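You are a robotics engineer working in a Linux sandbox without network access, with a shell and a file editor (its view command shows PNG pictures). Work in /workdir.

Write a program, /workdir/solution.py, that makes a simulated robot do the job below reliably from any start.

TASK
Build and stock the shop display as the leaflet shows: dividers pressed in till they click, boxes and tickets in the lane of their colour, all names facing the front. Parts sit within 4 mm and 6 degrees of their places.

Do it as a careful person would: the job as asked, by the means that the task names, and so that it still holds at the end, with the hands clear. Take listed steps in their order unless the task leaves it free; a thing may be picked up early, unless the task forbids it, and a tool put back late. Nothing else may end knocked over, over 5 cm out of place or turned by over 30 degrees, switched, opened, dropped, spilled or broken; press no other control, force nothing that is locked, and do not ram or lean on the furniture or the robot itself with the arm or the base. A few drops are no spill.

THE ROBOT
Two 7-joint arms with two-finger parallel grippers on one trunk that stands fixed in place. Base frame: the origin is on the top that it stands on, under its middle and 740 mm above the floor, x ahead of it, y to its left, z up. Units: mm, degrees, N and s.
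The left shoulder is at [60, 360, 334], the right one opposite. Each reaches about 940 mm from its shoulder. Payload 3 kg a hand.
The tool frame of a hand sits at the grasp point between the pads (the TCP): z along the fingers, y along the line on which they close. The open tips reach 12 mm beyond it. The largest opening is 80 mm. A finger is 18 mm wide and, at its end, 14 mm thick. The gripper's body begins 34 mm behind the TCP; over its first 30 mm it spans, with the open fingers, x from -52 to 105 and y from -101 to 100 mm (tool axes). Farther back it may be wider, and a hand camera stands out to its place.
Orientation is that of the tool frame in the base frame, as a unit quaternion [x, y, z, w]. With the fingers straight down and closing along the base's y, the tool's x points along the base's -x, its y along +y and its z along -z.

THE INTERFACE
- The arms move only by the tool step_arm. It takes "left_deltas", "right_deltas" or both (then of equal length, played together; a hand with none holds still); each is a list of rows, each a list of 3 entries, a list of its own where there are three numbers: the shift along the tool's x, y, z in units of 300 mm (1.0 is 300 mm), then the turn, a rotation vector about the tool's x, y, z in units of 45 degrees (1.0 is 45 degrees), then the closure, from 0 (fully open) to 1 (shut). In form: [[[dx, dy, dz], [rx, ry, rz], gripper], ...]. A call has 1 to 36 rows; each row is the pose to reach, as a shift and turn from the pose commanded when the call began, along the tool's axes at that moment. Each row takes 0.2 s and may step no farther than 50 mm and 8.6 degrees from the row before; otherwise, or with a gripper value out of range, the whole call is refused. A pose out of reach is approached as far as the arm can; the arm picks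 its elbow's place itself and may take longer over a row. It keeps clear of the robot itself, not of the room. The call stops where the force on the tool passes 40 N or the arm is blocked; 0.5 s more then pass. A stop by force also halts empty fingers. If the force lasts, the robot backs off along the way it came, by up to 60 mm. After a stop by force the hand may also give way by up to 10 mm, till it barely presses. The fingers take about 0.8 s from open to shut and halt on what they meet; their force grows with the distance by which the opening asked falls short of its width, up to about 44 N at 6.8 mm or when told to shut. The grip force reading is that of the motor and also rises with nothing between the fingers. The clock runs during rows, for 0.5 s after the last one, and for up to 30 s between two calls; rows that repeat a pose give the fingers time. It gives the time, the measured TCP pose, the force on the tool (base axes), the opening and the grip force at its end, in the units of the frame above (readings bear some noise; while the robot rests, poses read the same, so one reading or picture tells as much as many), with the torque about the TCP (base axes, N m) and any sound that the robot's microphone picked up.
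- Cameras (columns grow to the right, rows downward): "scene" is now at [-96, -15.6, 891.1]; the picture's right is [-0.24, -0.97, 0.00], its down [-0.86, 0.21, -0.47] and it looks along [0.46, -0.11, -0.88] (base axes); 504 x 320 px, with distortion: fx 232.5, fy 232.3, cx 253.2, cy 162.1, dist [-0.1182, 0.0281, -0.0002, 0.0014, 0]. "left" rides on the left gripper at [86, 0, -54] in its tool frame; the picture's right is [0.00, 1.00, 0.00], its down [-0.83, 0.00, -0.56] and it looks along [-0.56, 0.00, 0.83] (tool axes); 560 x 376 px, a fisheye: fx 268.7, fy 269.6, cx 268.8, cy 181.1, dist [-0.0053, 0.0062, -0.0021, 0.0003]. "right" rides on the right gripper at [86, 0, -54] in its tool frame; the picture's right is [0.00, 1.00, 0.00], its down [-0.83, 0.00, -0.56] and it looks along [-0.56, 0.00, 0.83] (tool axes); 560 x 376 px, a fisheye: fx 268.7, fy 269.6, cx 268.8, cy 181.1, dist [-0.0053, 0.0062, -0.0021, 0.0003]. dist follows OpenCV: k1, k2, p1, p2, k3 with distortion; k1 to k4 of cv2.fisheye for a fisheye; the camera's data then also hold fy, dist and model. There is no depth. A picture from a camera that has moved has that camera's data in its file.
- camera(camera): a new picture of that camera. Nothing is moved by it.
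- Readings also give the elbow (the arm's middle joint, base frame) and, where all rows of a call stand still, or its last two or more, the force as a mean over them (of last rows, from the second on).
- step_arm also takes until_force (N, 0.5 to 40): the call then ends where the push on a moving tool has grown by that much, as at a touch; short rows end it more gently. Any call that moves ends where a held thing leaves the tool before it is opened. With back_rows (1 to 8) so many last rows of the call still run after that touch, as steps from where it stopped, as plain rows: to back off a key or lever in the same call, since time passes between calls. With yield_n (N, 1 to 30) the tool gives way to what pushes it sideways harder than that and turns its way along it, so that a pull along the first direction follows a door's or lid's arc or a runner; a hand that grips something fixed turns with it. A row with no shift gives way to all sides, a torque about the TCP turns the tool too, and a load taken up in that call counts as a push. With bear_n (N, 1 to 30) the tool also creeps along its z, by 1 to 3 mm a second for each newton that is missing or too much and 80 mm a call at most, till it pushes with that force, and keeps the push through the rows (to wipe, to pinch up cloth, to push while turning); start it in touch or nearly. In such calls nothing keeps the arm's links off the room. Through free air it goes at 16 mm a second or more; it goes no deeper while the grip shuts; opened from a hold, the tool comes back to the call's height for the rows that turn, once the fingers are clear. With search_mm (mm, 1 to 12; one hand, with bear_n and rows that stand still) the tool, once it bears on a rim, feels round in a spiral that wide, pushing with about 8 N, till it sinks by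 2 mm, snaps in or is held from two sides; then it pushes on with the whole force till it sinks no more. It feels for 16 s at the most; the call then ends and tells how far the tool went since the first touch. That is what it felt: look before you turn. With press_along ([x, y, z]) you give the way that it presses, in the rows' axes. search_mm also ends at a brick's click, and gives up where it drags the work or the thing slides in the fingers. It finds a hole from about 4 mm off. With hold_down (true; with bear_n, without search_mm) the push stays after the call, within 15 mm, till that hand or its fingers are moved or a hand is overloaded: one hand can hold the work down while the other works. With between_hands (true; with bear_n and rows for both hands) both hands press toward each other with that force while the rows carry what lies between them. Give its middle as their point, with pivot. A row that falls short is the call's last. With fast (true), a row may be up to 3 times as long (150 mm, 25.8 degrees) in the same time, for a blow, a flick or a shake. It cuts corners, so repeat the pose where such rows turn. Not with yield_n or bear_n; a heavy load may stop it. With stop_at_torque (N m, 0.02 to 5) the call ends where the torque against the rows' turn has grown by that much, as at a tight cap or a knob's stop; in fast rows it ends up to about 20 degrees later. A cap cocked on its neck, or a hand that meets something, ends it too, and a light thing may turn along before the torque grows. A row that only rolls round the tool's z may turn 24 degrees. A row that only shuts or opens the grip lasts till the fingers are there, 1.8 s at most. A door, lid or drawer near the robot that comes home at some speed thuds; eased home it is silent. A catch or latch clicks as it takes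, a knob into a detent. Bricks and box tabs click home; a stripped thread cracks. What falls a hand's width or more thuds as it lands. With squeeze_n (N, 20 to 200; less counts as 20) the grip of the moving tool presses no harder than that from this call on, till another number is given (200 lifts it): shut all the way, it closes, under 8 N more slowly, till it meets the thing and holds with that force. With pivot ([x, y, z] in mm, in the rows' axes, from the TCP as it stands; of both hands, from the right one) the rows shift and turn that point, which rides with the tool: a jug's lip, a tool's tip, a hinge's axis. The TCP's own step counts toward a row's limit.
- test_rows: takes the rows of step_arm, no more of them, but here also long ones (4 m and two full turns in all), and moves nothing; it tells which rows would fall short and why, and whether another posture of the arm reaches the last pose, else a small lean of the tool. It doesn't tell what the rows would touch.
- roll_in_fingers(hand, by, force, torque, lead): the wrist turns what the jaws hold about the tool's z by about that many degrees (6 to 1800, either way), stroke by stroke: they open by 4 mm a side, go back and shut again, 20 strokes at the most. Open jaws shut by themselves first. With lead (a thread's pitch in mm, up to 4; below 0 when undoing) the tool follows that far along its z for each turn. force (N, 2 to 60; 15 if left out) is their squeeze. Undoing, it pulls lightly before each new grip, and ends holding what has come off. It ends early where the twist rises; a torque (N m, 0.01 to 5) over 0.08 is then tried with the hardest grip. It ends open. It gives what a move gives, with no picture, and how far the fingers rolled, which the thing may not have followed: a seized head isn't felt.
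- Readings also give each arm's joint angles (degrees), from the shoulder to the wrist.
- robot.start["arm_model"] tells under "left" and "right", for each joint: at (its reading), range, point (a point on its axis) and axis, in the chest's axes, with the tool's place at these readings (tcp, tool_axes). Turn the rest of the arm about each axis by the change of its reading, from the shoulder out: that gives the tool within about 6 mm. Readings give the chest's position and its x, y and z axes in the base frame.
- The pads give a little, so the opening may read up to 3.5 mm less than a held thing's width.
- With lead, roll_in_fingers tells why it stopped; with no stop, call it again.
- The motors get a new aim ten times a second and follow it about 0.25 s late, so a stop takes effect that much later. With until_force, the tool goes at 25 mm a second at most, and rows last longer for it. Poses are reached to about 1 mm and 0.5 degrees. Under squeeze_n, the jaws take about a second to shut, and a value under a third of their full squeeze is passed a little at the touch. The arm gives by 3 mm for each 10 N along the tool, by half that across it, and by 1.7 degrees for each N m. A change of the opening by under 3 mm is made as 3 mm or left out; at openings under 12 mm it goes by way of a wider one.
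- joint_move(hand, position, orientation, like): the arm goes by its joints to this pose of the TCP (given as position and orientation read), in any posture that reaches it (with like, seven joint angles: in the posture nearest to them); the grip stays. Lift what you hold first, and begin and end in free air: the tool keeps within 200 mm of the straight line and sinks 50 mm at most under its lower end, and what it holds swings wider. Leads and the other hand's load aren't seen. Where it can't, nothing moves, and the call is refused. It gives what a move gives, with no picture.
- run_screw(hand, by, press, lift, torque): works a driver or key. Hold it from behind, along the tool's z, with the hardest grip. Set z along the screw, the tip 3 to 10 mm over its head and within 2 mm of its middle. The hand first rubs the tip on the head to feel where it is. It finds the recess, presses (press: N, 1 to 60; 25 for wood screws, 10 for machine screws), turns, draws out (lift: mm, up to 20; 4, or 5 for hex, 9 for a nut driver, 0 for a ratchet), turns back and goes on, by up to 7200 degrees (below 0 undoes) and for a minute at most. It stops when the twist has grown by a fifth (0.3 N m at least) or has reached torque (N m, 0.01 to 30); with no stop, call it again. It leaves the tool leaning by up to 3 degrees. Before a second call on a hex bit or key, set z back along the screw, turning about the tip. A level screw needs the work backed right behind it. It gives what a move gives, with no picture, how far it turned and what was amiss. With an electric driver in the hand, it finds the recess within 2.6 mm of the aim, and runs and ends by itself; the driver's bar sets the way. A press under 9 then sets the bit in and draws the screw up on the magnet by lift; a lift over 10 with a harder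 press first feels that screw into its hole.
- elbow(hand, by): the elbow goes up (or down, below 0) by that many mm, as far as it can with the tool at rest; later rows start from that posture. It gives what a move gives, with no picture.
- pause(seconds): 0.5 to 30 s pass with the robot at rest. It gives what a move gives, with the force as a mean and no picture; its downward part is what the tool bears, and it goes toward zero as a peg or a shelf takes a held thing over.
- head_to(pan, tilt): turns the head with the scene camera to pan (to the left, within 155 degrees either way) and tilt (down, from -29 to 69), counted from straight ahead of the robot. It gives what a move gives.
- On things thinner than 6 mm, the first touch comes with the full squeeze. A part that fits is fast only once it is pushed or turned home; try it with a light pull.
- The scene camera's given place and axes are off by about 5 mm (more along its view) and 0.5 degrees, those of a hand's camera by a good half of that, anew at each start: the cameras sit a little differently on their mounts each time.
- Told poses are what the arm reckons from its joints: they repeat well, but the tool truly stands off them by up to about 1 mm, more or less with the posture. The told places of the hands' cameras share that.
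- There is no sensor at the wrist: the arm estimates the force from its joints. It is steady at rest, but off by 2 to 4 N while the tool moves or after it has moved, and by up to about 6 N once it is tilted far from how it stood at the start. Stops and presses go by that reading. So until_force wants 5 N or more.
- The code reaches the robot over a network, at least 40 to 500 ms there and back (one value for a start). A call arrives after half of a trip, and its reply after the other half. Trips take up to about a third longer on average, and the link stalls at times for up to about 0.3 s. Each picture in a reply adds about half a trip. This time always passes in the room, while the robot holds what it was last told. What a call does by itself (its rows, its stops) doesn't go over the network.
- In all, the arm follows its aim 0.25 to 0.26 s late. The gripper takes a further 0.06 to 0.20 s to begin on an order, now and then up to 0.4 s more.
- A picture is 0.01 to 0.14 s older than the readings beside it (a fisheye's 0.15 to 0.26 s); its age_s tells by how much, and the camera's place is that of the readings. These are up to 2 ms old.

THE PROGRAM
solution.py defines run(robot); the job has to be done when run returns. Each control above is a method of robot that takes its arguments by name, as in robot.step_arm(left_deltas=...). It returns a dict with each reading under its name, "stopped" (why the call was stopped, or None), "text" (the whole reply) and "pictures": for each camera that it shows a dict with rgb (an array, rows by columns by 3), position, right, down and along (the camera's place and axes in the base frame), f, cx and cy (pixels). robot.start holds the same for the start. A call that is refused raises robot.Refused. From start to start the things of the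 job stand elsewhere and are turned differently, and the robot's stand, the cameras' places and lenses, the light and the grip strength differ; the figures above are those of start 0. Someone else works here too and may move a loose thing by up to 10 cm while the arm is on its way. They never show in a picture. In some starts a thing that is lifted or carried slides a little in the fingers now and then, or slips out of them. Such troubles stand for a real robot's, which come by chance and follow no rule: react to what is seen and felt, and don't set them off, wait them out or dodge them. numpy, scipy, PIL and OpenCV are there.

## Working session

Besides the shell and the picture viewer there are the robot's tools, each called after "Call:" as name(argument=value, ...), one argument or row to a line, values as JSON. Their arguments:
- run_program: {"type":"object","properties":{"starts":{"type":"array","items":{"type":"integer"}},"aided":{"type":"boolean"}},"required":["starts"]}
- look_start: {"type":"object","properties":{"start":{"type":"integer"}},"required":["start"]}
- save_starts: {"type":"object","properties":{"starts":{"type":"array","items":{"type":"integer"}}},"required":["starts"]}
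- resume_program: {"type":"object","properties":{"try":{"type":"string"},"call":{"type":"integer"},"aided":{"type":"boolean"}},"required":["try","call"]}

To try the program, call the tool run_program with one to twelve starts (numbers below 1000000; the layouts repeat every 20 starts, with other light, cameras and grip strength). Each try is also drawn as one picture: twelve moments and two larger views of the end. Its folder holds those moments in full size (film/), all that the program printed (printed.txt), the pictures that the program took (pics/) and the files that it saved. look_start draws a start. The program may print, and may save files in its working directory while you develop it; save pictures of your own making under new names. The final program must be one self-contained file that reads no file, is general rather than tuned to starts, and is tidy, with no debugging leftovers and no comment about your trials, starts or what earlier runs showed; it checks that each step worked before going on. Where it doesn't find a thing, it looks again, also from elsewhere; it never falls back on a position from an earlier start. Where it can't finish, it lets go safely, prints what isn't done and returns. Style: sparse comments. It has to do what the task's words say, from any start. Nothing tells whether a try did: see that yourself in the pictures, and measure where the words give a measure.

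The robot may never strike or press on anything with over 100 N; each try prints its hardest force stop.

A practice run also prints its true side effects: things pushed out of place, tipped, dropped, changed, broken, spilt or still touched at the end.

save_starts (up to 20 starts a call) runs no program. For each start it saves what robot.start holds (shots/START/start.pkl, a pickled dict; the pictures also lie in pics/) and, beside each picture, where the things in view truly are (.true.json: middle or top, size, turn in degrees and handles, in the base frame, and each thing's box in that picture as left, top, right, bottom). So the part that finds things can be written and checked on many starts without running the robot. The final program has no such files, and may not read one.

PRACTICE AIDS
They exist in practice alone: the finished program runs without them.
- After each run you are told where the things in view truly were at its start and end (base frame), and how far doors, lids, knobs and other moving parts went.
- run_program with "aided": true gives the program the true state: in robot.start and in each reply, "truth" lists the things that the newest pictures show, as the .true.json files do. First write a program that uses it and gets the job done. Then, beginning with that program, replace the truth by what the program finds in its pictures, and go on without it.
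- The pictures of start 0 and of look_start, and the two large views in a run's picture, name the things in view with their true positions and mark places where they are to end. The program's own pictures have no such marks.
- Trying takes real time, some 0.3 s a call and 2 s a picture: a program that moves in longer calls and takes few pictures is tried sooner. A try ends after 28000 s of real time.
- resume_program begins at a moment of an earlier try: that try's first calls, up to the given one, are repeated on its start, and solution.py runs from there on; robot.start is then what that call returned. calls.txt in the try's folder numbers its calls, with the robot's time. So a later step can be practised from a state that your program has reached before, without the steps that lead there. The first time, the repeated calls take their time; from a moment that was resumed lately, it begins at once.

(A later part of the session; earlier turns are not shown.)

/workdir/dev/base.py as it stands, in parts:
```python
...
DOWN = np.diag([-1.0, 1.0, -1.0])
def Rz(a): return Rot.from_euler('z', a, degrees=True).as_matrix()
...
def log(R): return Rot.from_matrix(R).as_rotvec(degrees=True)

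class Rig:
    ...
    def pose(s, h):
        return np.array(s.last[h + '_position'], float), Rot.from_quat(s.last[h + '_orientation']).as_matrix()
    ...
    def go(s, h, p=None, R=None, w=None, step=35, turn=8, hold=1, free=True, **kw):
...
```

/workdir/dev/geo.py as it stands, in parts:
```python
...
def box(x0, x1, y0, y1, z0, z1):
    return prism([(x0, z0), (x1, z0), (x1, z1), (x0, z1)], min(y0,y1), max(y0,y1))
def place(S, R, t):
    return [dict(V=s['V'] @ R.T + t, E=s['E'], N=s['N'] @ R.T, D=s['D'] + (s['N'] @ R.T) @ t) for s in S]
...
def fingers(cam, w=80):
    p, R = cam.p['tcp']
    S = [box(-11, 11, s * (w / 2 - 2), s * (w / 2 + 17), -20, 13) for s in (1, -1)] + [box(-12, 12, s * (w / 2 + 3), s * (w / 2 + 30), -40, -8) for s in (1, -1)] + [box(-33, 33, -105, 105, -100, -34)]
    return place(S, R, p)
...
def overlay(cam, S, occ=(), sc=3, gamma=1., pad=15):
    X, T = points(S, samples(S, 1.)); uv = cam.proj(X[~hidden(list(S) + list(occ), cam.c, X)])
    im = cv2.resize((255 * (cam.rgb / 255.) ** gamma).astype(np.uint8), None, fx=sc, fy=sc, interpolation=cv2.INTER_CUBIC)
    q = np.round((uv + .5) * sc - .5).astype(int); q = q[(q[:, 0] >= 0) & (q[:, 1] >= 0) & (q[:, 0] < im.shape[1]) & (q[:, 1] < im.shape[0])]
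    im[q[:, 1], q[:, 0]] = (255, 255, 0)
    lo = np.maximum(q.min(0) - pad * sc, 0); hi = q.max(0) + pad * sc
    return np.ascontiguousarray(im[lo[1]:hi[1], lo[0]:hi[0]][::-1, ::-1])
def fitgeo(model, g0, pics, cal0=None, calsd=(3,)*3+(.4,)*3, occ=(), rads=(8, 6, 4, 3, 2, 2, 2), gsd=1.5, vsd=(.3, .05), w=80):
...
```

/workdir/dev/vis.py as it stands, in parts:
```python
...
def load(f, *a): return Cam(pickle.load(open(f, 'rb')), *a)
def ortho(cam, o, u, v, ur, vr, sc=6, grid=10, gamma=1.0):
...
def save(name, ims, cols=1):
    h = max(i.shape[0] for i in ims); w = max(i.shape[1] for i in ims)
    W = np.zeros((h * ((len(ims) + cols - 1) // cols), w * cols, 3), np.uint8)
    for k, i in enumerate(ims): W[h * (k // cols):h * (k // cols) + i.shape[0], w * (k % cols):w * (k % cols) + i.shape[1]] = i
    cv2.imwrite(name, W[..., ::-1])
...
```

View /workdir/pics/a.png

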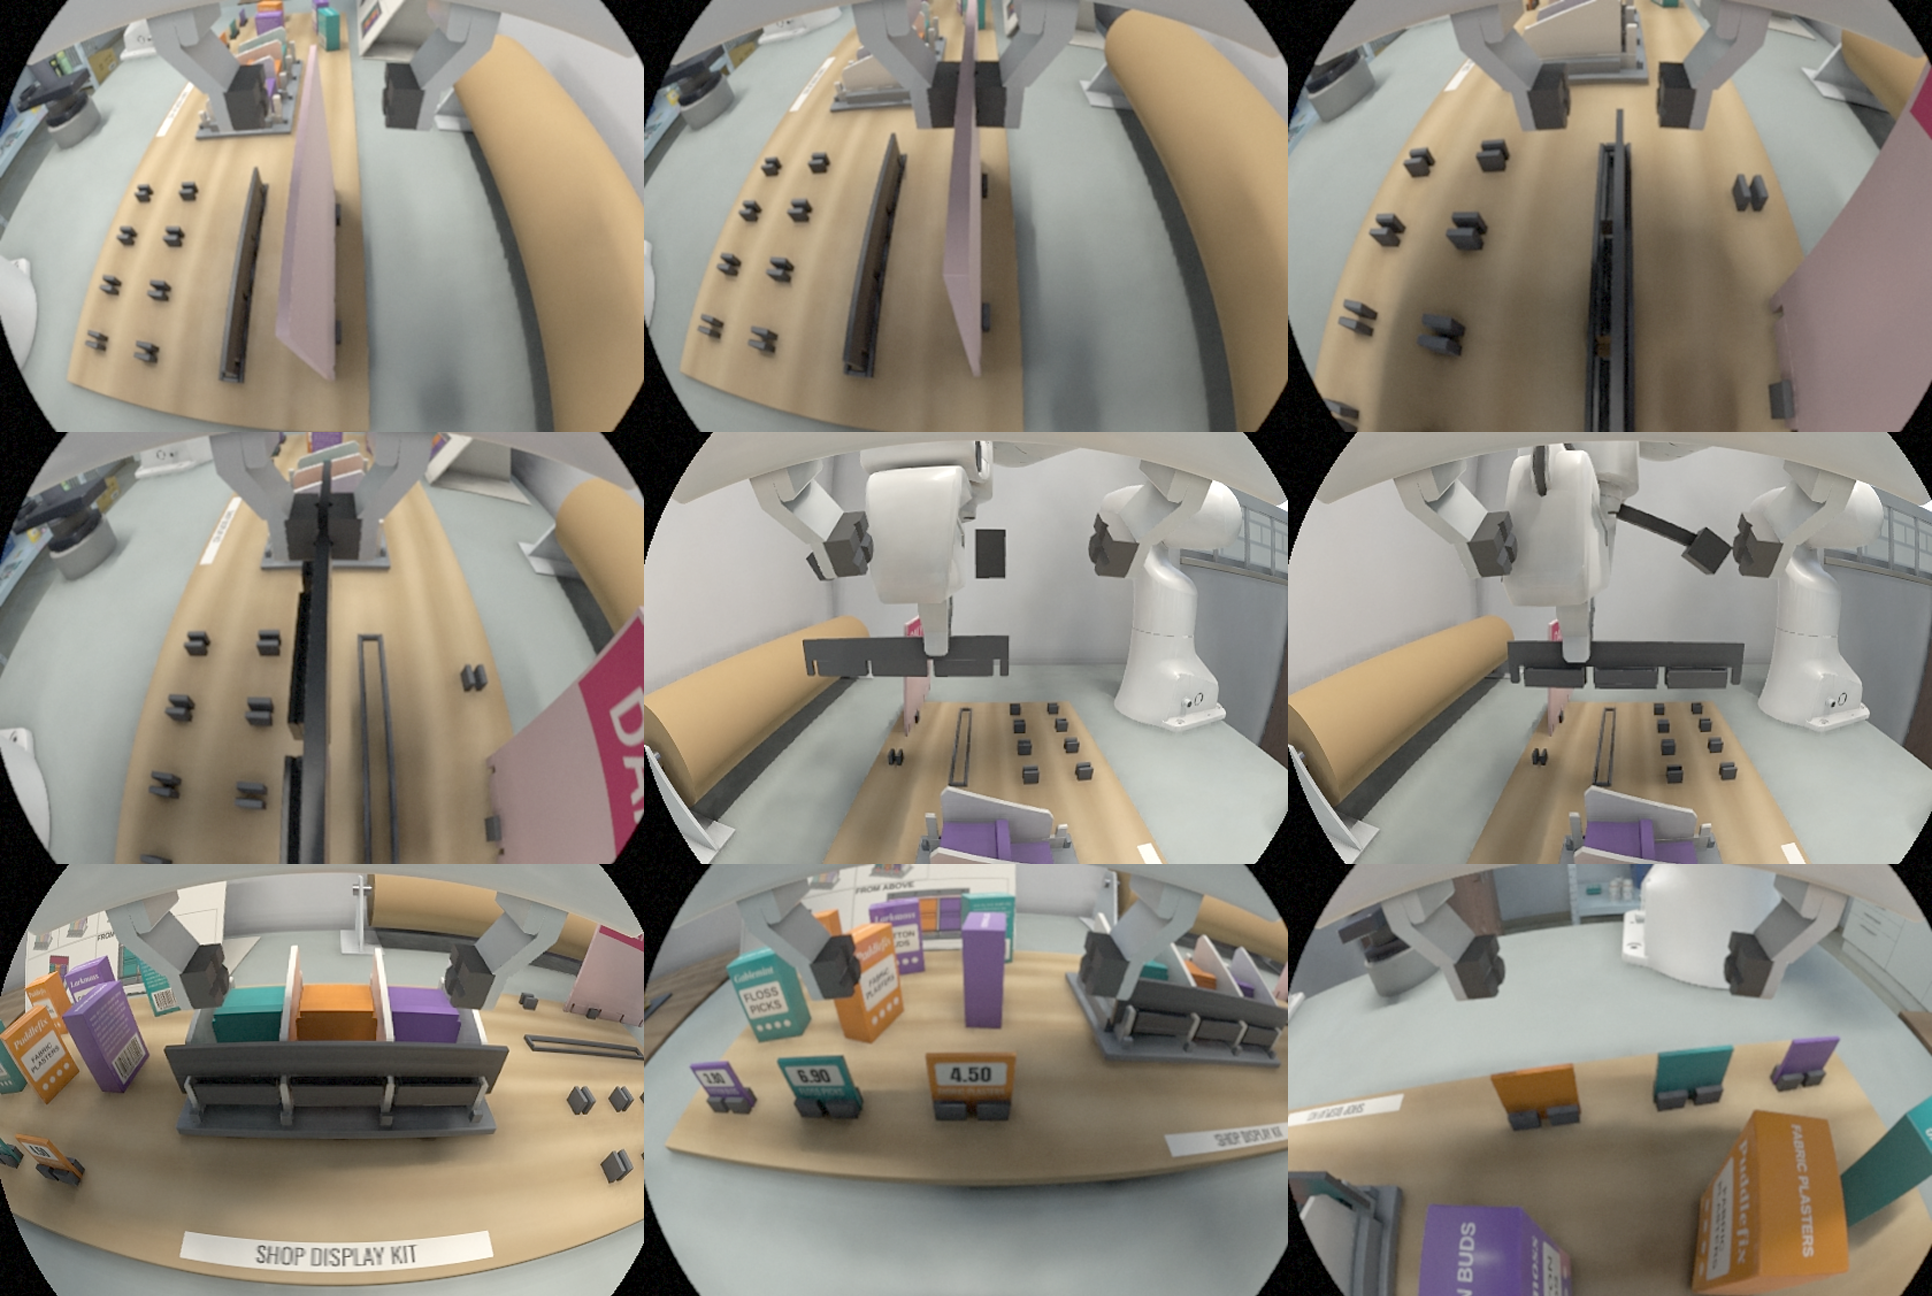

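```bash
cd /workdir/dev; cat > fitrail.py <<'E'
from geo import *
R='/workdir/runs/006_start8/'
L=lambda n:pickle.load(open(R+n+'.pkl','rb'))
cal=np.load('cal8.npy')
def rail(g):
    t=g['t']/2; n=g['n']/2
    S=[box(-t,t,-g['L'],g['L'],g['nd'],g['H'])]
    e=[-g['L'],-81-n,-81+n,-27-n,-27+n,27-n,27+n,81-n,81+n,g['L']]
    S+=[box(-t,t,e[i],e[i+1],0,g['nd']) for i in range(0,10,2)]
    for y in (-54,0,54):
        S+=[box(g['po'],g['pi'],y-g['pw'],y+g['pw'],g['pb'],g['ph']),box(g['pi'],-t,y-g['pw'],y+g['pw'],g['pb'],g['pf'])]
    return S
g=dict(t=3.2,n=5.5,L=91,nd=14,H=34,po=-9.4,pi=-6.4,pw=22,pb=0,ph=15,pf=3,x=0,y=0,z=0,rx=0,ry=0,rz=0)
def posed(P,Q): return lambda g: place(rail(g),Q@Rot.from_rotvec([g['rx'],g['ry'],g['rz']],degrees=True).as_matrix(),P+[g['x'],g['y'],g['z']])
S,C,_=fitgeo(posed(np.array([309,10,29.]),np.eye(3)),g,[L(f'f{i}') for i in range(4)],cal,(.1,)*3+(.02,)*3,rads=(5,4,3,3,2,2,2),gsd=1.)
ims=[overlay(C[i],S,fingers(C[i]),3,.5,8) for i in (0,3)]
for a,b in (('rc','rl4'),('ra','rl2')):
    p,Q=L(b)['tcp']; Q0=Rot.from_euler('z',90,degrees=True).as_matrix()@np.diag([-1,1,-1.])
    S,C,_=fitgeo(posed(p+Q@Q0.T@np.array([0,-35,-35.]),Q@Q0.T),g,[L(a)],cal,(.1,)*3+(.02,)*3,rads=(5,4,3,3,2,2,2),gsd=1.)
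    ims.append(overlay(C[0],S,(),4,.6,8))
save('/workdir/pics/a.png',[ims[0],ims[2],ims[3]],1); save('/workdir/pics/b.png',[ims[1]])
E
python3 fitrail.py
```

```text
n 2726 med 0.14 cal [ 0.9   1.39  0.97  0.03  0.14 -0.04]
t=3.98(0.06), n=5.91(0.37), L=91.01(0.19), nd=14.76(0.42), H=34.13(0.41), po=-8.93(0.07), pi=-6.06(0.10), pw=23.82(0.14), pb=0.14(0.43), ph=14.22(0.42), pf=2.91(0.70), x=-0.37(0.21), y=0.04(0.23), z=0.16(0.47), rx=-0.01(0.08), ry=-0.14(0.11), rz=-0.01(0.04)
view [0.05 0.07 0.04 0.01 0.01 0.03]
n 677 med 0.2 cal [ 0.9   1.39  0.96  0.03  0.14 -0.04]
t=1.31(0.54), n=4.84(0.28), L=91.51(0.30), nd=14.30(0.35), H=34.01(0.33), po=-8.19(0.58), pi=-7.37(0.65), pw=23.13(0.16), pb=-0.06(0.37), ph=14.37(0.37), pf=2.97(1.00), x=-0.32(0.37), y=-0.74(0.55), z=0.00(0.46), rx=0.30(0.12), ry=0.12(0.90), rz=0.17(0.30)
view [0.03 0.02 0.06 0.   0.   0.  ]
n 433 med 0.19 cal [ 0.91  1.39  0.97  0.03  0.14 -0.04]
t=1.99(0.62), n=5.15(0.31), L=90.86(0.28), nd=14.59(0.27), H=33.84(0.22), po=-9.52(0.93), pi=-6.48(0.99), pw=22.58(0.52), pb=-0.12(0.87), ph=15.00(1.00), pf=3.00(1.00), x=-1.39(0.40), y=-0.03(0.66), z=0.03(0.43), rx=0.33(0.14), ry=-0.25(0.92), rz=0.14(0.44)
view [0.12 0.   0.   0.   0.02 0.  ]
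```

View /workdir/pics/a.png

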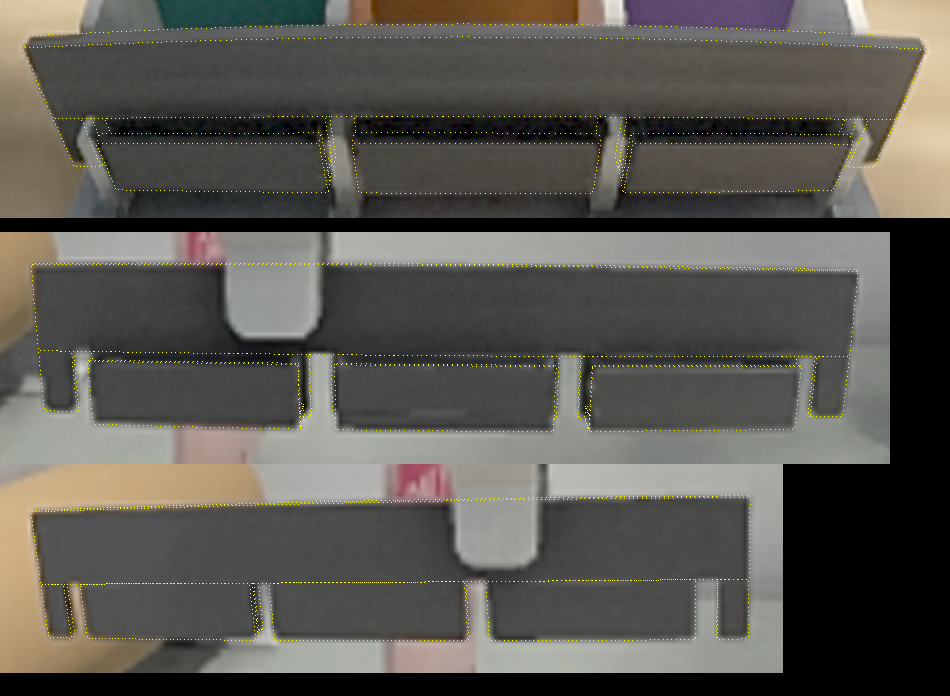

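View /workdir/pics/b.png

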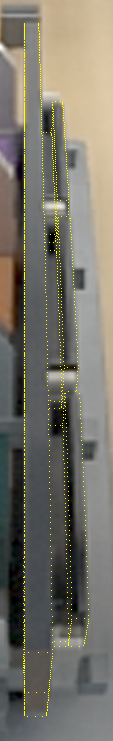

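```bash
cd /workdir
cat dev/base.py > solution.py; cat >> solution.py <<'E'

def run(robot):
    g = Rig(robot); h = 'right'
    R = Rz(90) @ DOWN
    g.go('left', [430, 380, 300], DOWN)
    g.go(h, [310, 10, 230], R); g.go(h, [310, 10, 180], R)
    P = g.cmd[h][0].copy(); out = []
    def step(d, n, hold, tag):
        nonlocal P
        d = np.array(d, float)
        rows = [[list(R.T @ d * min(k, n) / n / 300), [0, 0, 0], 0.] for k in range(1, n + 1 + hold)]
        g.last = robot.step_arm(right_deltas=rows); P = P + d
        p, Q = g.pose(h); out.append((tag, *(p - P), *log(Q @ R.T)))
    for rep in range(2):
        for k in range(5): step([0, 0, -6], 2, 0, 'down')
        step([0, 0, 0], 1, 8, 'wait')
        for k in range(3): step([0, 0, 10], 2, 3, 'up')
    for d in (0.3, 0.3, 0.3, 0.3, -0.3, -0.3, -0.3, -0.3): step([d, 0, 0], 1, 2, f'x{d}')
    for d in (0.3, 0.3, 0.3, 0.3, -0.3, -0.3, -0.3, -0.3): step([0, d, 0], 1, 2, f'y{d}')
    for k in range(3): step([0, 0, -6], 10, 0, 'slow')
    for k in range(3): step([0, 0, -6], 2, 10, 'long')
    for o in out: print(o[0], ' '.join(f'{v:5.2f}' for v in o[1:]))
E
cd dev; cat > fitt.py <<'E'
from geo import *
R='/workdir/runs/006_start8/'
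L=lambda n:pickle.load(open(R+n+'.pkl','rb'))
def tk(g):
    out=[]
    for y in (0,80):
        S=place([box(-g['t']/2,g['t']/2,-g['w'],g['w'],0,g['H'])],Rot.from_euler('y',g['lean%d'%y],degrees=True).as_matrix(),np.zeros(3))+[box(min(a*g['ci'],a*g['co']),max(a*g['ci'],a*g['co']),b*g['ca'],b*g['cb'],0,g['ch']) for a in (1,-1) for b in (1,-1)]
        out+=place(S,np.eye(3),np.array([g['x'],g['y']+y,9]))
    return out
S,C,_=fitgeo(tk,dict(x=252.6,y=190,t=3,w=20,H=38,lean0=0,lean80=0,ci=2.5,co=7,ca=2,cb=18,ch=12),[L(f't{i}') for i in range(3)],rads=(8,6,5,4,3,3,2,2,2),gsd=1.)
ims=[ortho(C[0],(251,190,9),(0,-1,0),(0,0,1),(-30,30),(-5,45),8,10,.7),overlay(C[1],S,(),3,.7,5)]
c=load('/workdir/runs/004_start8/r0.pkl',*np.load('cal8.npy').reshape(2,3))
ims.append(ortho(c,(457.5,-260,9),(0,-1,0),(0,0,1),(-100,0),(-5,45),6,10,.7))
c=load('/workdir/runs/003_start0/leaf6.pkl'); 
ims.append(cv2.resize(np.ascontiguousarray(c.rgb[::-1,::-1][275:376,195:365]),None,fx=4,fy=4,interpolation=cv2.INTER_CUBIC))
save('/workdir/pics/a.png',ims,2)
E
python3 fitt.py
```

```text
n 1045 med 0.19 cal [-3.58 -1.25  3.32  0.2   0.14 -0.02]
x=253.54(0.23), y=189.73(0.22), t=2.86(0.11), w=19.78(0.06), H=37.76(0.23), lean0=-0.06(0.18), lean80=-0.06(0.20), ci=2.41(0.16), co=6.51(0.10), ca=2.72(0.17), cb=18.62(0.10), ch=11.47(0.24)
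view [0.18 0.17 0.05 0.01 0.01 0.01]
```

Call:
run_program(
  starts=[8],
)

```text
start 8: the program ran to its end; ended at 69 s after 43 calls; force stops 0; side effects: none; picture: runs/007_start8/film.png
truly, at the start (base frame, mm): front rail middle [390.0, -260.0, 26.0], turned -90.0 degrees; back panel middle [460.0, -260.0, 85.0], turned -90.0 degrees; teal floss box middle [338.0, 350.0, 45.0], turned -84.0 degrees; teal floss box middle [456.0, 178.0, 45.0], turned 110.0 degrees; teal price ticket middle [253.0, 270.0, 28.0], turned -90.0 degrees; orange plaster box middle [338.0, 265.0, 45.0], turned -20.0 degrees; orange plaster box middle [438.0, 350.0, 45.0], turned -90.0 degrees; orange price ticket middle [253.0, 190.0, 28.0], turned -90.0 degrees; purple cotton bud box middle [351.0, 182.0, 45.0], turned 176.0 degrees; purple cotton bud box middle [438.0, 265.0, 45.0], turned -76.0 degrees; purple price ticket middle [253.0, 350.0, 28.0], turned -90.0 degrees; lane divider middle [283.0, -175.0, 42.0], turned -90.0 degrees; lane divider middle [283.0, -231.0, 42.0], turned -90.0 degrees; lane divider middle [283.0, -287.0, 42.0], turned -90.0 degrees; lane divider middle [283.0, -343.0, 42.0], turned -90.0 degrees; display leaflet middle [615.0, 350.0, 133.0], turned -92.0 degrees
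truly, at the end (base frame, mm): front rail middle [390.0, -260.0, 26.0], turned -90.0 degrees; back panel middle [460.0, -260.0, 85.0], turned -90.0 degrees; teal floss box middle [338.0, 350.0, 45.0], turned -84.0 degrees; teal floss box middle [456.0, 178.0, 45.0], turned 110.0 degrees; teal price ticket middle [253.0, 270.0, 28.0], turned -90.0 degrees; orange plaster box middle [338.0, 265.0, 45.0], turned -20.0 degrees; orange plaster box middle [438.0, 350.0, 45.0], turned -90.0 degrees; orange price ticket middle [253.0, 190.0, 28.0], turned -90.0 degrees; purple cotton bud box middle [351.0, 182.0, 45.0], turned 176.0 degrees; purple cotton bud box middle [438.0, 265.0, 45.0], turned -76.0 degrees; purple price ticket middle [253.0, 350.0, 28.0], turned -90.0 degrees; lane divider middle [283.0, -175.0, 42.0], turned -90.0 degrees; lane divider middle [283.0, -231.0, 42.0], turned -90.0 degrees; lane divider middle [283.0, -287.0, 42.0], turned -90.0 degrees; lane divider middle [283.0, -343.0, 42.0], turned -90.0 degrees; display base middle [353.0, 10.0, 34.0], turned -90.0 degrees
down  0.02 -0.02  0.56 -0.08  0.24 -0.16
down  0.22  0.08  0.36 -0.08  0.24 -0.16
down  0.22 -0.12 -0.04  0.00  0.16 -0.16
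down  0.12  0.08 -0.04 -0.08  0.24 -0.16
down  0.42  0.08  0.76  0.00  0.16 -0.16
wait  0.32  0.08  0.86  0.00  0.16 -0.16
up  0.42 -0.02  0.36  0.00  0.16 -0.16
up  0.12 -0.42  0.56  0.00  0.16 -0.16
up  0.42  0.08  0.36  0.00  0.16 -0.16
down  0.02 -0.12  0.36 -0.08  0.24 -0.16
down  0.32  0.08  0.76  0.00  0.16 -0.16
down -0.08 -0.12  0.36 -0.08  0.24 -0.16
down  0.02  0.18  0.16 -0.08  0.24 -0.16
down -0.08 -0.02  0.16  0.00  0.16 -0.16
wait -0.18 -0.12  0.26  0.00  0.16 -0.16
up -0.18 -0.02  0.06  0.00  0.16 -0.16
up -0.28 -0.42  0.06  0.00  0.16 -0.16
up -0.28  0.18  0.56  0.00  0.16 -0.16
x0.3  0.52 -0.02 -0.04  0.00  0.16 -0.16
x0.3  0.22 -0.02  0.06  0.00  0.16 -0.16
x0.3 -0.08 -0.02  0.06  0.00  0.16 -0.16
x0.3 -0.38 -0.02  0.06  0.00  0.16 -0.16
x-0.3 -0.08 -0.02  0.06  0.00  0.16 -0.16
x-0.3  0.22 -0.02  0.06  0.00  0.16 -0.16
x-0.3  0.52 -0.02  0.06  0.00  0.16 -0.16
x-0.3 -0.18  0.08  0.16  0.00  0.16 -0.16
y0.3 -0.18 -0.22  0.06  0.00  0.16 -0.16
y0.3 -0.18 -0.52  0.06  0.00  0.16 -0.16
y0.3 -0.08  0.28  0.26  0.00  0.16 -0.16
y0.3 -0.08 -0.02  0.26  0.00  0.16 -0.16
y-0.3 -0.08  0.28  0.26  0.00  0.16 -0.16
y-0.3 -0.08  0.58  0.26  0.00  0.16 -0.16
y-0.3 -0.08 -0.12  0.26  0.00  0.16 -0.16
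y-0.3 -0.08  0.18  0.26  0.00  0.16 -0.16
slow -0.38 -0.22  0.16  0.00  0.16 -0.16
slow -0.28  0.18  0.16 -0.08  0.24 -0.16
slow  0.02 -0.02  0.16  0.00  0.16 -0.16
long  0.02 -0.02  0.76  0.00  0.16 -0.16
long -0.18  0.18  0.26  0.00  0.16 -0.16
long -0.28  0.28  0.76  0.00  0.16 -0.16
```

View /workdir/pics/a.png

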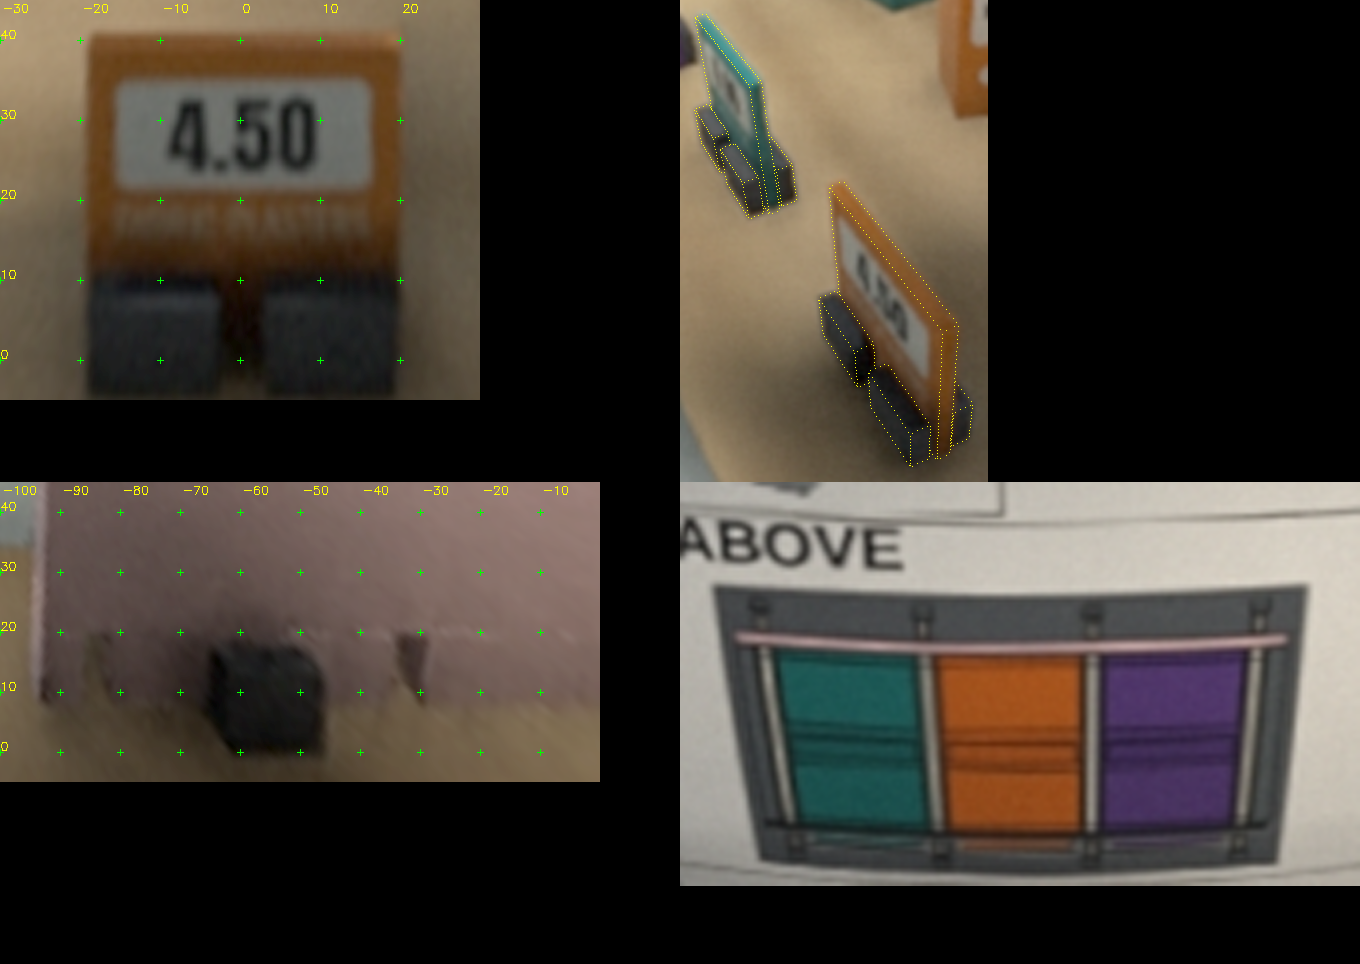

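```bash
cd /workdir
mkdir -p src; cat > src/a_geometry.py <<'E'
"""Builds and stocks the shop display: dividers, rail, boxes, back panel, tickets."""
import itertools

import cv2
import numpy as np
from scipy.spatial.transform import Rotation

X, Y, Z = np.eye(3)
DOWN = np.diag([-1.0, 1.0, -1.0])


class Trouble(Exception):
    """A step did not work; the caller looks again and retries."""


# ---------------------------------------------------------------- geometry

def rot(v):
    return cv2.Rodrigues(np.radians(np.asarray(v, float)))[0]


def rotvec(R):
    return Rotation.from_matrix(R[:3, :3]).as_rotvec(degrees=True)


def pose(t=(0, 0, 0), R=np.eye(3)):
    T = np.eye(4)
    T[:3, :3], T[:3, 3] = R, t
    return T


def inv(T):
    return pose(-T[:3, :3].T @ T[:3, 3], T[:3, :3].T)


def carry(T, points):
    return np.asarray(points, float) @ T[:3, :3].T + T[:3, 3]


def shifted(T, d):
    return pose(T[:3, 3] + d, T[:3, :3])


def twist(v, about=np.zeros(3)):
    """Shift by v[:3] and turn by v[3:] about a point."""
    R = rot(v[3:])
    return pose(about + v[:3] - R @ about, R)


def unit(v):
    return v / (np.linalg.norm(v, axis=-1, keepdims=True) + 1e-9)


def angle(a, b):
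    return np.degrees(np.arccos(np.clip(unit(a) @ unit(b), -1, 1)))


def heading(T):
    return np.degrees(np.arctan2(-T[0, 1], T[1, 1]))


def grid(*axes):
    return np.stack(np.meshgrid(*axes, indexing='ij'), -1).reshape(-1, len(axes))


def spread(lo, hi, step):
    return np.linspace(lo, hi, max(2, int(np.ceil((hi - lo) / step)) + 1))


class Prism:
    """A convex, anticlockwise (x, z) outline drawn out along y."""

    def __init__(self, outline, y0, y1):
        y0, y1 = sorted((y0, y1))
        p = np.array(outline, float)
        n = len(p)
        self.corners = np.array([(x, y, z) for y in (y0, y1) for x, z in p])
        side = np.roll(p, -1, 0) - p
        self.normals = np.r_[unit(np.c_[side[:, 1], np.zeros(n), -side[:, 0]]), [-Y, Y]]
        self.offsets = np.r_[(self.normals[:n] * self.corners[:n]).sum(1), -y0, y1]
        self.edges = [e for i in range(n) for e in (
            (i, (i + 1) % n, i, n), (n + i, n + (i + 1) % n, i, n + 1), (i, n + i, i, (i - 1) % n))]


def block(x0, x1, y0, y1, z0, z1):
    (x0, x1), (z0, z1) = sorted((x0, x1)), sorted((z0, z1))
    return Prism([(x0, z0), (x1, z0), (x1, z1), (x0, z1)], y0, y1)


class Shape:
    """A union of prisms, with sample points on its edges and its skin."""

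    def __init__(self, prisms, step=None):
        self.prisms = prisms
        corners = np.concatenate([p.corners for p in prisms])
        self.lo, self.hi = corners.min(0), corners.max(0)
        self.middle = (self.lo + self.hi) / 2
        self.corners = grid(*zip(self.lo, self.hi))
        if step:
            self.sample_edges(step)

    def distance(self, points):
        return np.min([(points @ p.normals.T - p.offsets).max(-1) for p in self.prisms], 0)

    def sample_edges(self, step):
        rows = []
        for p in self.prisms:
            for a, b, f, g in p.edges:
                a, b = p.corners[a], p.corners[b]
                n = max(2, int(np.linalg.norm(b - a) / step))
                rows += [(a + (b - a) * (k + 0.5) / n, unit(b - a), p.normals[f], p.normals[g])
                         for k in range(n)]
        at, along, f, g = np.array(rows).transpose(1, 0, 2)
        t = (np.arange(24) + 0.5) * np.pi / 12
        ring = np.cos(t)[:, None, None] * f + np.sin(t)[:, None, None] * np.cross(along, f)
        buried = (self.distance(at + 0.2 * ring) < 0).sum(0)
        keep = (buried != 12) & (buried < 24)
        self.at, self.along, self.faces = at[keep], along[keep], np.stack([f, g])[:, keep]
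        self.convex = buried[keep] < 12

    def skin(self, step, grow=0.0):
        out = []
        for p in self.prisms:
            lo, hi = p.corners.min(0) - grow, p.corners.max(0) + grow
            points = grid(*[spread(a, b, step) for a, b in zip(lo, hi)])
            out.append(points[np.abs(self.distance(points) - grow) < 0.6])
        return np.concatenate(out)

    def hides(self, eye, points):
        d = points - eye
        near = 1 - 0.4 / np.linalg.norm(d, axis=1)
        hidden = np.zeros(len(points), bool)
        for p in self.prisms:
            rate = d @ p.normals.T + 1e-9
            t = (p.offsets - 0.05 - p.normals @ eye) / rate
            enter = np.where(rate < 0, t, -np.inf).max(1)
            leave = np.where(rate > 0, t, np.inf).min(1)
            hidden |= (enter < leave) & (enter < near) & (leave > 0)
        return hidden


# The kit. A part's x runs to its back, y to the left, z up from its foot.
LANES = {'teal': 54.0, 'orange': 0.0, 'purple': -54.0}
SLOTS = (81.0, 27.0, -27.0, -81.0)
BOARD = 9.0


def notched(height):
    cuts = [-91] + [y + s * 2.5 for y in sorted(SLOTS) for s in (-1, 1)] + [91]
    return [block(-2, 2, -91, 91, 14.3, height)] + [
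        block(-2, 2, a, b, 0, 14.3) for a, b in zip(cuts[::2], cuts[1::2])]


BASE = Shape(
    [block(-62, 62, -96, 96, 0, 9)]
    + [b for y in LANES.values() for b in (
        block(-39.2, -6.2, y - 23.6, y + 23.6, 9, 21), block(-6.2, 39.2, y - 24.5, y + 24.5, 9, 44.4),
        block(-6.2, 1.6, y - 21.6, y + 21.6, 44.4, 50))]
    + [block(-39.2, 39.2, s * 84.6, s * 91, 9, 21) for s in (1, -1)]
    + [block(s * 53, s * 58, y - 2.8, y + 2.8, 9, 17) for s in (1, -1) for y in SLOTS], 4)
DIVIDER = Shape(
    [Prism([(-39.5, 0), (39.5, 0), (39.5, 60), (34.6, 66), (-35.8, 41.8), (-39.5, 35.5)], -2, 2),
     block(-44.5, -39.5, -2, 2, 0, 14), block(39.5, 44.5, -2, 2, 0, 14),
     block(-52, -44.5, -2, 2, 0, 25.2), block(44.5, 52, -2, 2, 0, 38.5)], 2)
RAIL = Shape(notched(34) + [b for y in LANES.values() for b in (
    block(-9, -6, y - 23.5, y + 23.5, 0, 14), block(-6, -2, y - 23.5, y + 23.5, 0, 3))], 2.5)
PANEL = Shape(notched(152), 3)
BOX = Shape([block(-13, 13, -23, 23, 0, 72)], 2)
TICKET = Shape([block(-1.5, 1.5, -20, 20, 0, 38)], 1.5)
DIVIDER_HOLDER = Shape([block(a * 22, a * 38, b * 3, b * 7.4, 0, 14) for a in (1, -1) for b in (1, -1)], 2)
TICKET_HOLDER = Shape([block(a * 2.4, a * 6.5, b * 2.7, b * 18.6, 0, 11.7) for a in (1, -1) for b in (1, -1)], 1.5)
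RAIL_HOLDER = Shape([block(-14, 7, -96, 96, 0, 6)])

# The hand, in the tool's frame.
PALM = [block(-19, 19, -101, 101, -64, -34), block(-25, 25, -101, 101, -100, -64)]
FITTINGS = [block(-52, -19, -25, 25, -82, -42), block(74, 105, -16, 16, -86, -47),
            block(25, 74, -8, 8, -98, -68), block(-45, 45, -45, 45, -220, -100)]
MOUNT = pose((86.2, 0, -54.5), np.array([[0, -0.8269, -0.5624], [1, 0, 0], [0, -0.5624, 0.8269]]))


def fingers(opening, grow=0.0):
    return [block(-x - grow, x + grow, s * (opening / 2 + y0 - grow), s * (opening / 2 + y1 + grow),
                  z0 - grow, z1 + grow)
            for s in (1, -1) for x, y0, y1, z0, z1 in (
                (9, 0, 14, -6, 12), (10, 6, 21, -14, -6), (10.5, 8, 27, -34, -14))]


def hand_turn(yaw, tilt=0.0):
    """Fingers down, turned by yaw; a positive tilt lifts the camera's side."""
    return rot(Z * yaw) @ rot(Y * tilt) @ DOWN


def aimed(target, yaw, down, distance):
    """The tool pose whose camera looks at the target."""
    R = hand_turn(yaw, down - 55.8)
    return pose(np.asarray(target) - R @ (distance * MOUNT[:3, 2] + MOUNT[:3, 3]), R)

E
cat > src/c_arm.py <<'E'

# ---------------------------------------------------------------- arms

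class Arm:
    def __init__(self, robot, name):
        self.robot, self.name = robot, name
        self.side = 1 if name == 'left' else -1
        start = robot.start
        self.shoulder = (np.array(start['chest position'])
                         + np.array(start['arm_model'][name]['point'][0]) @ np.array(start['chest axes']))
        self.mount_error = np.eye(4)
        self.palette = None
        self.load, self.grasp = None, None
        self.heard = ''
        self.read(start)
        self.aim = self.tool
        self.asked = min(self.opening, 80.0)

    def read(self, reply):
        name = self.name
        self.tool = pose(reply[name + '_position'], Rotation.from_quat(reply[name + '_orientation']).as_matrix())
        self.force = np.array(reply[name + '_contact_force'])
        self.opening = reply[name + '_grip_width']
        self.heard += ' '.join(line for line in reply['text'].split('\n') if line.startswith('heard'))

    def split(self, T):
        """The tool's lean, its turn, and the turn's distance from the middle of the wrist's range."""
        axis = np.cross(-Z, T[:3, 2])
        lean = unit(axis) * np.degrees(np.arctan2(np.linalg.norm(axis), -T[2, 2]))
        reach = T[:3, 3] - 207 * T[:3, 2] - self.shoulder
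        middle = np.degrees(np.arctan2(reach[1], reach[0])) - 45 * self.side
        off = (heading(rot(-lean) @ T[:3, :3]) - middle + 180) % 360 - 180
        return lean, middle + off, off

    def reaches(self, T, margin=10.0):
        flange = T[:3, 3] - 207 * T[:3, 2] - self.shoulder
        out = unit(flange * (1, 1, 0))
        wrist = flange - 88 * unit(out - (out @ T[:3, 2]) * T[:3, 2])
        return (215 + margin < np.linalg.norm(wrist) < 712 - margin
                and abs(self.split(T)[2]) < 155 - margin)

    def line(self, A, B, step=35.0, turn=7.5):
        (lean0, yaw0, _), (lean1, yaw1, _) = self.split(A), self.split(B)
        d = B[:3, 3] - A[:3, 3]
        n = int(np.ceil(max(1, np.linalg.norm(d) / step,
                            np.hypot(np.linalg.norm(lean1 - lean0), yaw1 - yaw0) / turn)))
        return [pose(A[:3, 3] + d * t, rot(lean0 + (lean1 - lean0) * t) @ hand_turn(yaw0 + (yaw1 - yaw0) * t))
                for t in np.arange(1, n + 1) / n]

    def play(self, path, touching=False, **options):
        """Runs through the poses; True if the guard on the force ended the move."""
        while path:
            back = inv(self.aim)
            n = next((k for k, T in enumerate(path[:36]) if np.linalg.norm(rotvec(back @ T)) > 165), 36)
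            part, path = path[:n], path[n:]
            rows = [[list(D[:3, 3] / 300), list(rotvec(D) / 45), float(1 - self.asked / 80)]
                    for D in (back @ T for T in part)]
            reply = self.robot.step_arm(**{self.name + '_deltas': rows}, **options)
            self.read(reply)
            start, self.aim = self.aim, part[-1]
            miss = self.tool[:3, 3] - self.aim[:3, 3]
            skew = rotvec(self.tool @ inv(self.aim))
            if reply['stopped']:
                self.aim = self.tool
                if 'as much as was asked' in reply['stopped']:
                    return True
                raise Trouble(reply['stopped'].split(';')[0])
            if touching:
                continue
            if np.linalg.norm(miss) > 5 or np.linalg.norm(skew) > 3:
                self.aim = self.tool
                raise Trouble(f'the {self.name} arm fell short')
            # Rows count from the commanded pose, which is only known through the readings.
            gain = min(1.0, 0.4 + np.linalg.norm(self.aim[:3, 3] - start[:3, 3]) / 300)
            self.aim = pose(self.aim[:3, 3] + gain * miss, rot(0.3 * skew) @ self.aim[:3, :3])
        return False

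    def move(self, *goals, step=35.0, **options):
        path, at = [], self.aim
        for goal in goals:
            path += self.line(at, goal, step)
            at = goal
        return self.play(path + [at], **options)

    def grip(self, opening, **options):
        self.asked = opening
        self.play([self.aim] * 2, touching=True, **options)

    def look(self):
        reply = self.robot.camera(camera=self.name)
        return View(reply['pictures'][self.name], self)

E
cat > /tmp/survey.py <<'E'
class View:
    def __init__(s, pic, arm): pass
def run(robot):
    import pickle
    L, R = Arm(robot, 'left'), Arm(robot, 'right')
    t = [t for t in robot.start['truth'] if t['name'] == 'teal price ticket'][0]['centre']
    B = np.array([t[0] + 100, t[1] - 260, 9.]) + np.r_[np.random.uniform(-8, 8, 2), 0]
    park = lambda a: pose((420, a.side * 400, 330), DOWN)
    for a in (L, R): a.move(park(a))
    robot.camera(camera='scene')
    for a in (R, L):
        s = a.side
        a.move(pose(B + [60, s * 60, 260], DOWN))
        for yaw, down in ((0, 85), (-s * 90, 55), (-s * 180, 65)):
            a.move(aimed(B + [0, 0, 25], yaw, down, 200)); a.look()
        if a is R:
            views = [((-40, -200), 0, 85, 290), ((-40, -340), 0, 85, 290), ((60, -270), 120, 65, 330), ((70, -200), 0, 90, 290)]
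        else:
            views = [((20, 240), -130, 55, 290), ((20, 260), -200, 60, 280), ((10, 300), 0, 80, 260), ((10, 190), 20, 70, 260)]
        a.move(shifted(a.aim, Z * 100))
        for at, yaw, down, d in views:
            T = aimed(B + [*at, 20], yaw, down, d)
            try: a.move(T)
            except Trouble as e: print(e, T[:3, 3].round(), a.tool[:3, 3], a.reaches(T))
            a.look()
        a.move(park(a))
E
cat > src/zz_dev.py <<'E'

# ---- dev hook
import pickle as _pickle
_run = run
class _Spy:
    def __init__(s, r): s._r = r; s.start = r.start; s.Refused = r.Refused; s.log = [('start', {}, r.start)]
    def __getattr__(s, n):
        def f(**k):
            out = getattr(s._r, n)(**k)
            keep = {a: b for a, b in out.items() if a != 'pictures'}
            keep['pictures'] = {c: {a: (b if a != 'rgb' else cv2.imencode('.png', b)[1]) for a, b in p.items()} for c, p in out['pictures'].items()}
            s.log.append((n, k, keep))
            if out.get('stopped') and 'as much as was asked' not in out['stopped']: open('stops.txt', 'a').write(f"{len(s.log) - 1} {out['stopped']}\n")
            return out
        return f
def run(robot):
    spy = _Spy(robot)
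    try: _run(spy)
    finally: _pickle.dump(spy.log, open('log.pkl', 'wb'))
E
cat src/a_geometry.py src/c_arm.py /tmp/survey.py src/zz_dev.py > solution.py; python3 -c "
import solution as s
print([len(m.at) for m in (s.BASE,s.DIVIDER,s.RAIL,s.PANEL,s.BOX,s.TICKET)])"
```

```text
[1383, 394, 781, 540, 288, 212]
```

Call:
run_program(
  starts=[0,2],
  aided=true,
)

```text
start 0: the program ran to its end; ended at 71 s after 39 calls; force stops 0; side effects: none; picture: runs/008_start0/film.png
truly, at the start (base frame, mm): front rail middle [374.0, -271.0, 26.0], turned 94.0 degrees; back panel middle [410.0, -310.0, 85.0], turned -90.0 degrees; teal floss box middle [288.0, 300.0, 45.0], turned -84.0 degrees; teal floss box middle [388.0, 130.0, 45.0], turned -100.0 degrees; teal price ticket middle [203.0, 220.0, 28.0], turned -90.0 degrees; orange plaster box middle [288.0, 215.0, 45.0], turned -20.0 degrees; orange plaster box middle [388.0, 300.0, 45.0], turned -90.0 degrees; orange price ticket middle [203.0, 140.0, 28.0], turned -90.0 degrees; purple cotton bud box middle [288.0, 130.0, 45.0], turned -98.0 degrees; purple cotton bud box middle [388.0, 215.0, 45.0], turned -76.0 degrees; purple price ticket middle [203.0, 300.0, 28.0], turned -90.0 degrees; lane divider middle [233.0, -225.0, 42.0], turned -90.0 degrees; lane divider middle [233.0, -281.0, 42.0], turned -90.0 degrees; lane divider middle [233.0, -337.0, 42.0], turned -90.0 degrees; lane divider middle [233.0, -393.0, 42.0], turned -90.0 degrees; display leaflet middle [564.0, 281.0, 133.0], turned -89.0 degrees
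truly, at the end (base frame, mm): front rail middle [374.0, -271.0, 26.0], turned 94.0 degrees; back panel middle [410.0, -310.0, 85.0], turned -90.0 degrees; teal floss box middle [288.0, 300.0, 45.0], turned -84.0 degrees; teal floss box middle [388.0, 130.0, 45.0], turned -100.0 degrees; teal price ticket middle [203.0, 220.0, 28.0], turned -90.0 degrees; orange plaster box middle [288.0, 215.0, 45.0], turned -20.0 degrees; orange plaster box middle [388.0, 300.0, 45.0], turned -90.0 degrees; orange price ticket middle [203.0, 140.0, 28.0], turned -90.0 degrees; purple cotton bud box middle [288.0, 130.0, 45.0], turned -98.0 degrees; purple cotton bud box middle [388.0, 215.0, 45.0], turned -76.0 degrees; purple price ticket middle [203.0, 300.0, 28.0], turned -90.0 degrees; lane divider middle [233.0, -225.0, 42.0], turned -90.0 degrees; lane divider middle [233.0, -281.0, 42.0], turned -90.0 degrees; lane divider middle [233.0, -337.0, 42.0], turned -90.0 degrees; lane divider middle [233.0, -393.0, 42.0], turned -90.0 degrees; display leaflet middle [564.0, 281.0, 133.0], turned -89.0 degrees

start 2: the program ran to its end; ended at 76 s after 39 calls; force stops 0; side effects: none; picture: runs/008_start2/film.png
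truly, at the start (base frame, mm): front rail middle [466.0, -70.0, 11.0], turned -76.0 degrees; back panel middle [410.0, -310.0, 85.0], turned -90.0 degrees; teal floss box middle [288.0, 300.0, 45.0], turned -84.0 degrees; teal floss box middle [388.0, 130.0, 45.0], turned -100.0 degrees; teal price ticket middle [203.0, 220.0, 28.0], turned -90.0 degrees; orange plaster box middle [288.0, 215.0, 45.0], turned -20.0 degrees; orange plaster box middle [388.0, 300.0, 45.0], turned -90.0 degrees; orange price ticket middle [203.0, 140.0, 28.0], turned -90.0 degrees; purple cotton bud box middle [291.0, 154.0, 45.0], turned 110.0 degrees; purple cotton bud box middle [407.0, 209.0, 45.0], turned 73.0 degrees; purple price ticket middle [203.0, 300.0, 28.0], turned -90.0 degrees; lane divider middle [233.0, -225.0, 42.0], turned -90.0 degrees; lane divider middle [233.0, -281.0, 42.0], turned -90.0 degrees; lane divider middle [233.0, -337.0, 42.0], turned -90.0 degrees; lane divider middle [233.0, -393.0, 42.0], turned -90.0 degrees; display leaflet middle [567.0, 263.0, 133.0], turned -92.0 degrees
truly, at the end (base frame, mm): front rail middle [466.0, -70.0, 11.0], turned -76.0 degrees; back panel middle [410.0, -310.0, 85.0], turned -90.0 degrees; teal floss box middle [288.0, 300.0, 45.0], turned -84.0 degrees; teal floss box middle [388.0, 130.0, 45.0], turned -100.0 degrees; teal price ticket middle [203.0, 220.0, 28.0], turned -90.0 degrees; orange plaster box middle [288.0, 215.0, 45.0], turned -20.0 degrees; orange plaster box middle [388.0, 300.0, 45.0], turned -90.0 degrees; orange price ticket middle [203.0, 140.0, 28.0], turned -90.0 degrees; purple cotton bud box middle [291.0, 154.0, 45.0], turned 110.0 degrees; purple cotton bud box middle [407.0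, 209.0, 45.0], turned 73.0 degrees; purple price ticket middle [203.0, 300.0, 28.0], turned -90.0 degrees; lane divider middle [233.0, -225.0, 42.0], turned -90.0 degrees; lane divider middle [233.0, -281.0, 42.0], turned -90.0 degrees; lane divider middle [233.0, -337.0, 42.0], turned -90.0 degrees; lane divider middle [233.0, -393.0, 42.0], turned -90.0 degrees; display leaflet middle [567.0, 263.0, 133.0], turned -92.0 degrees
```

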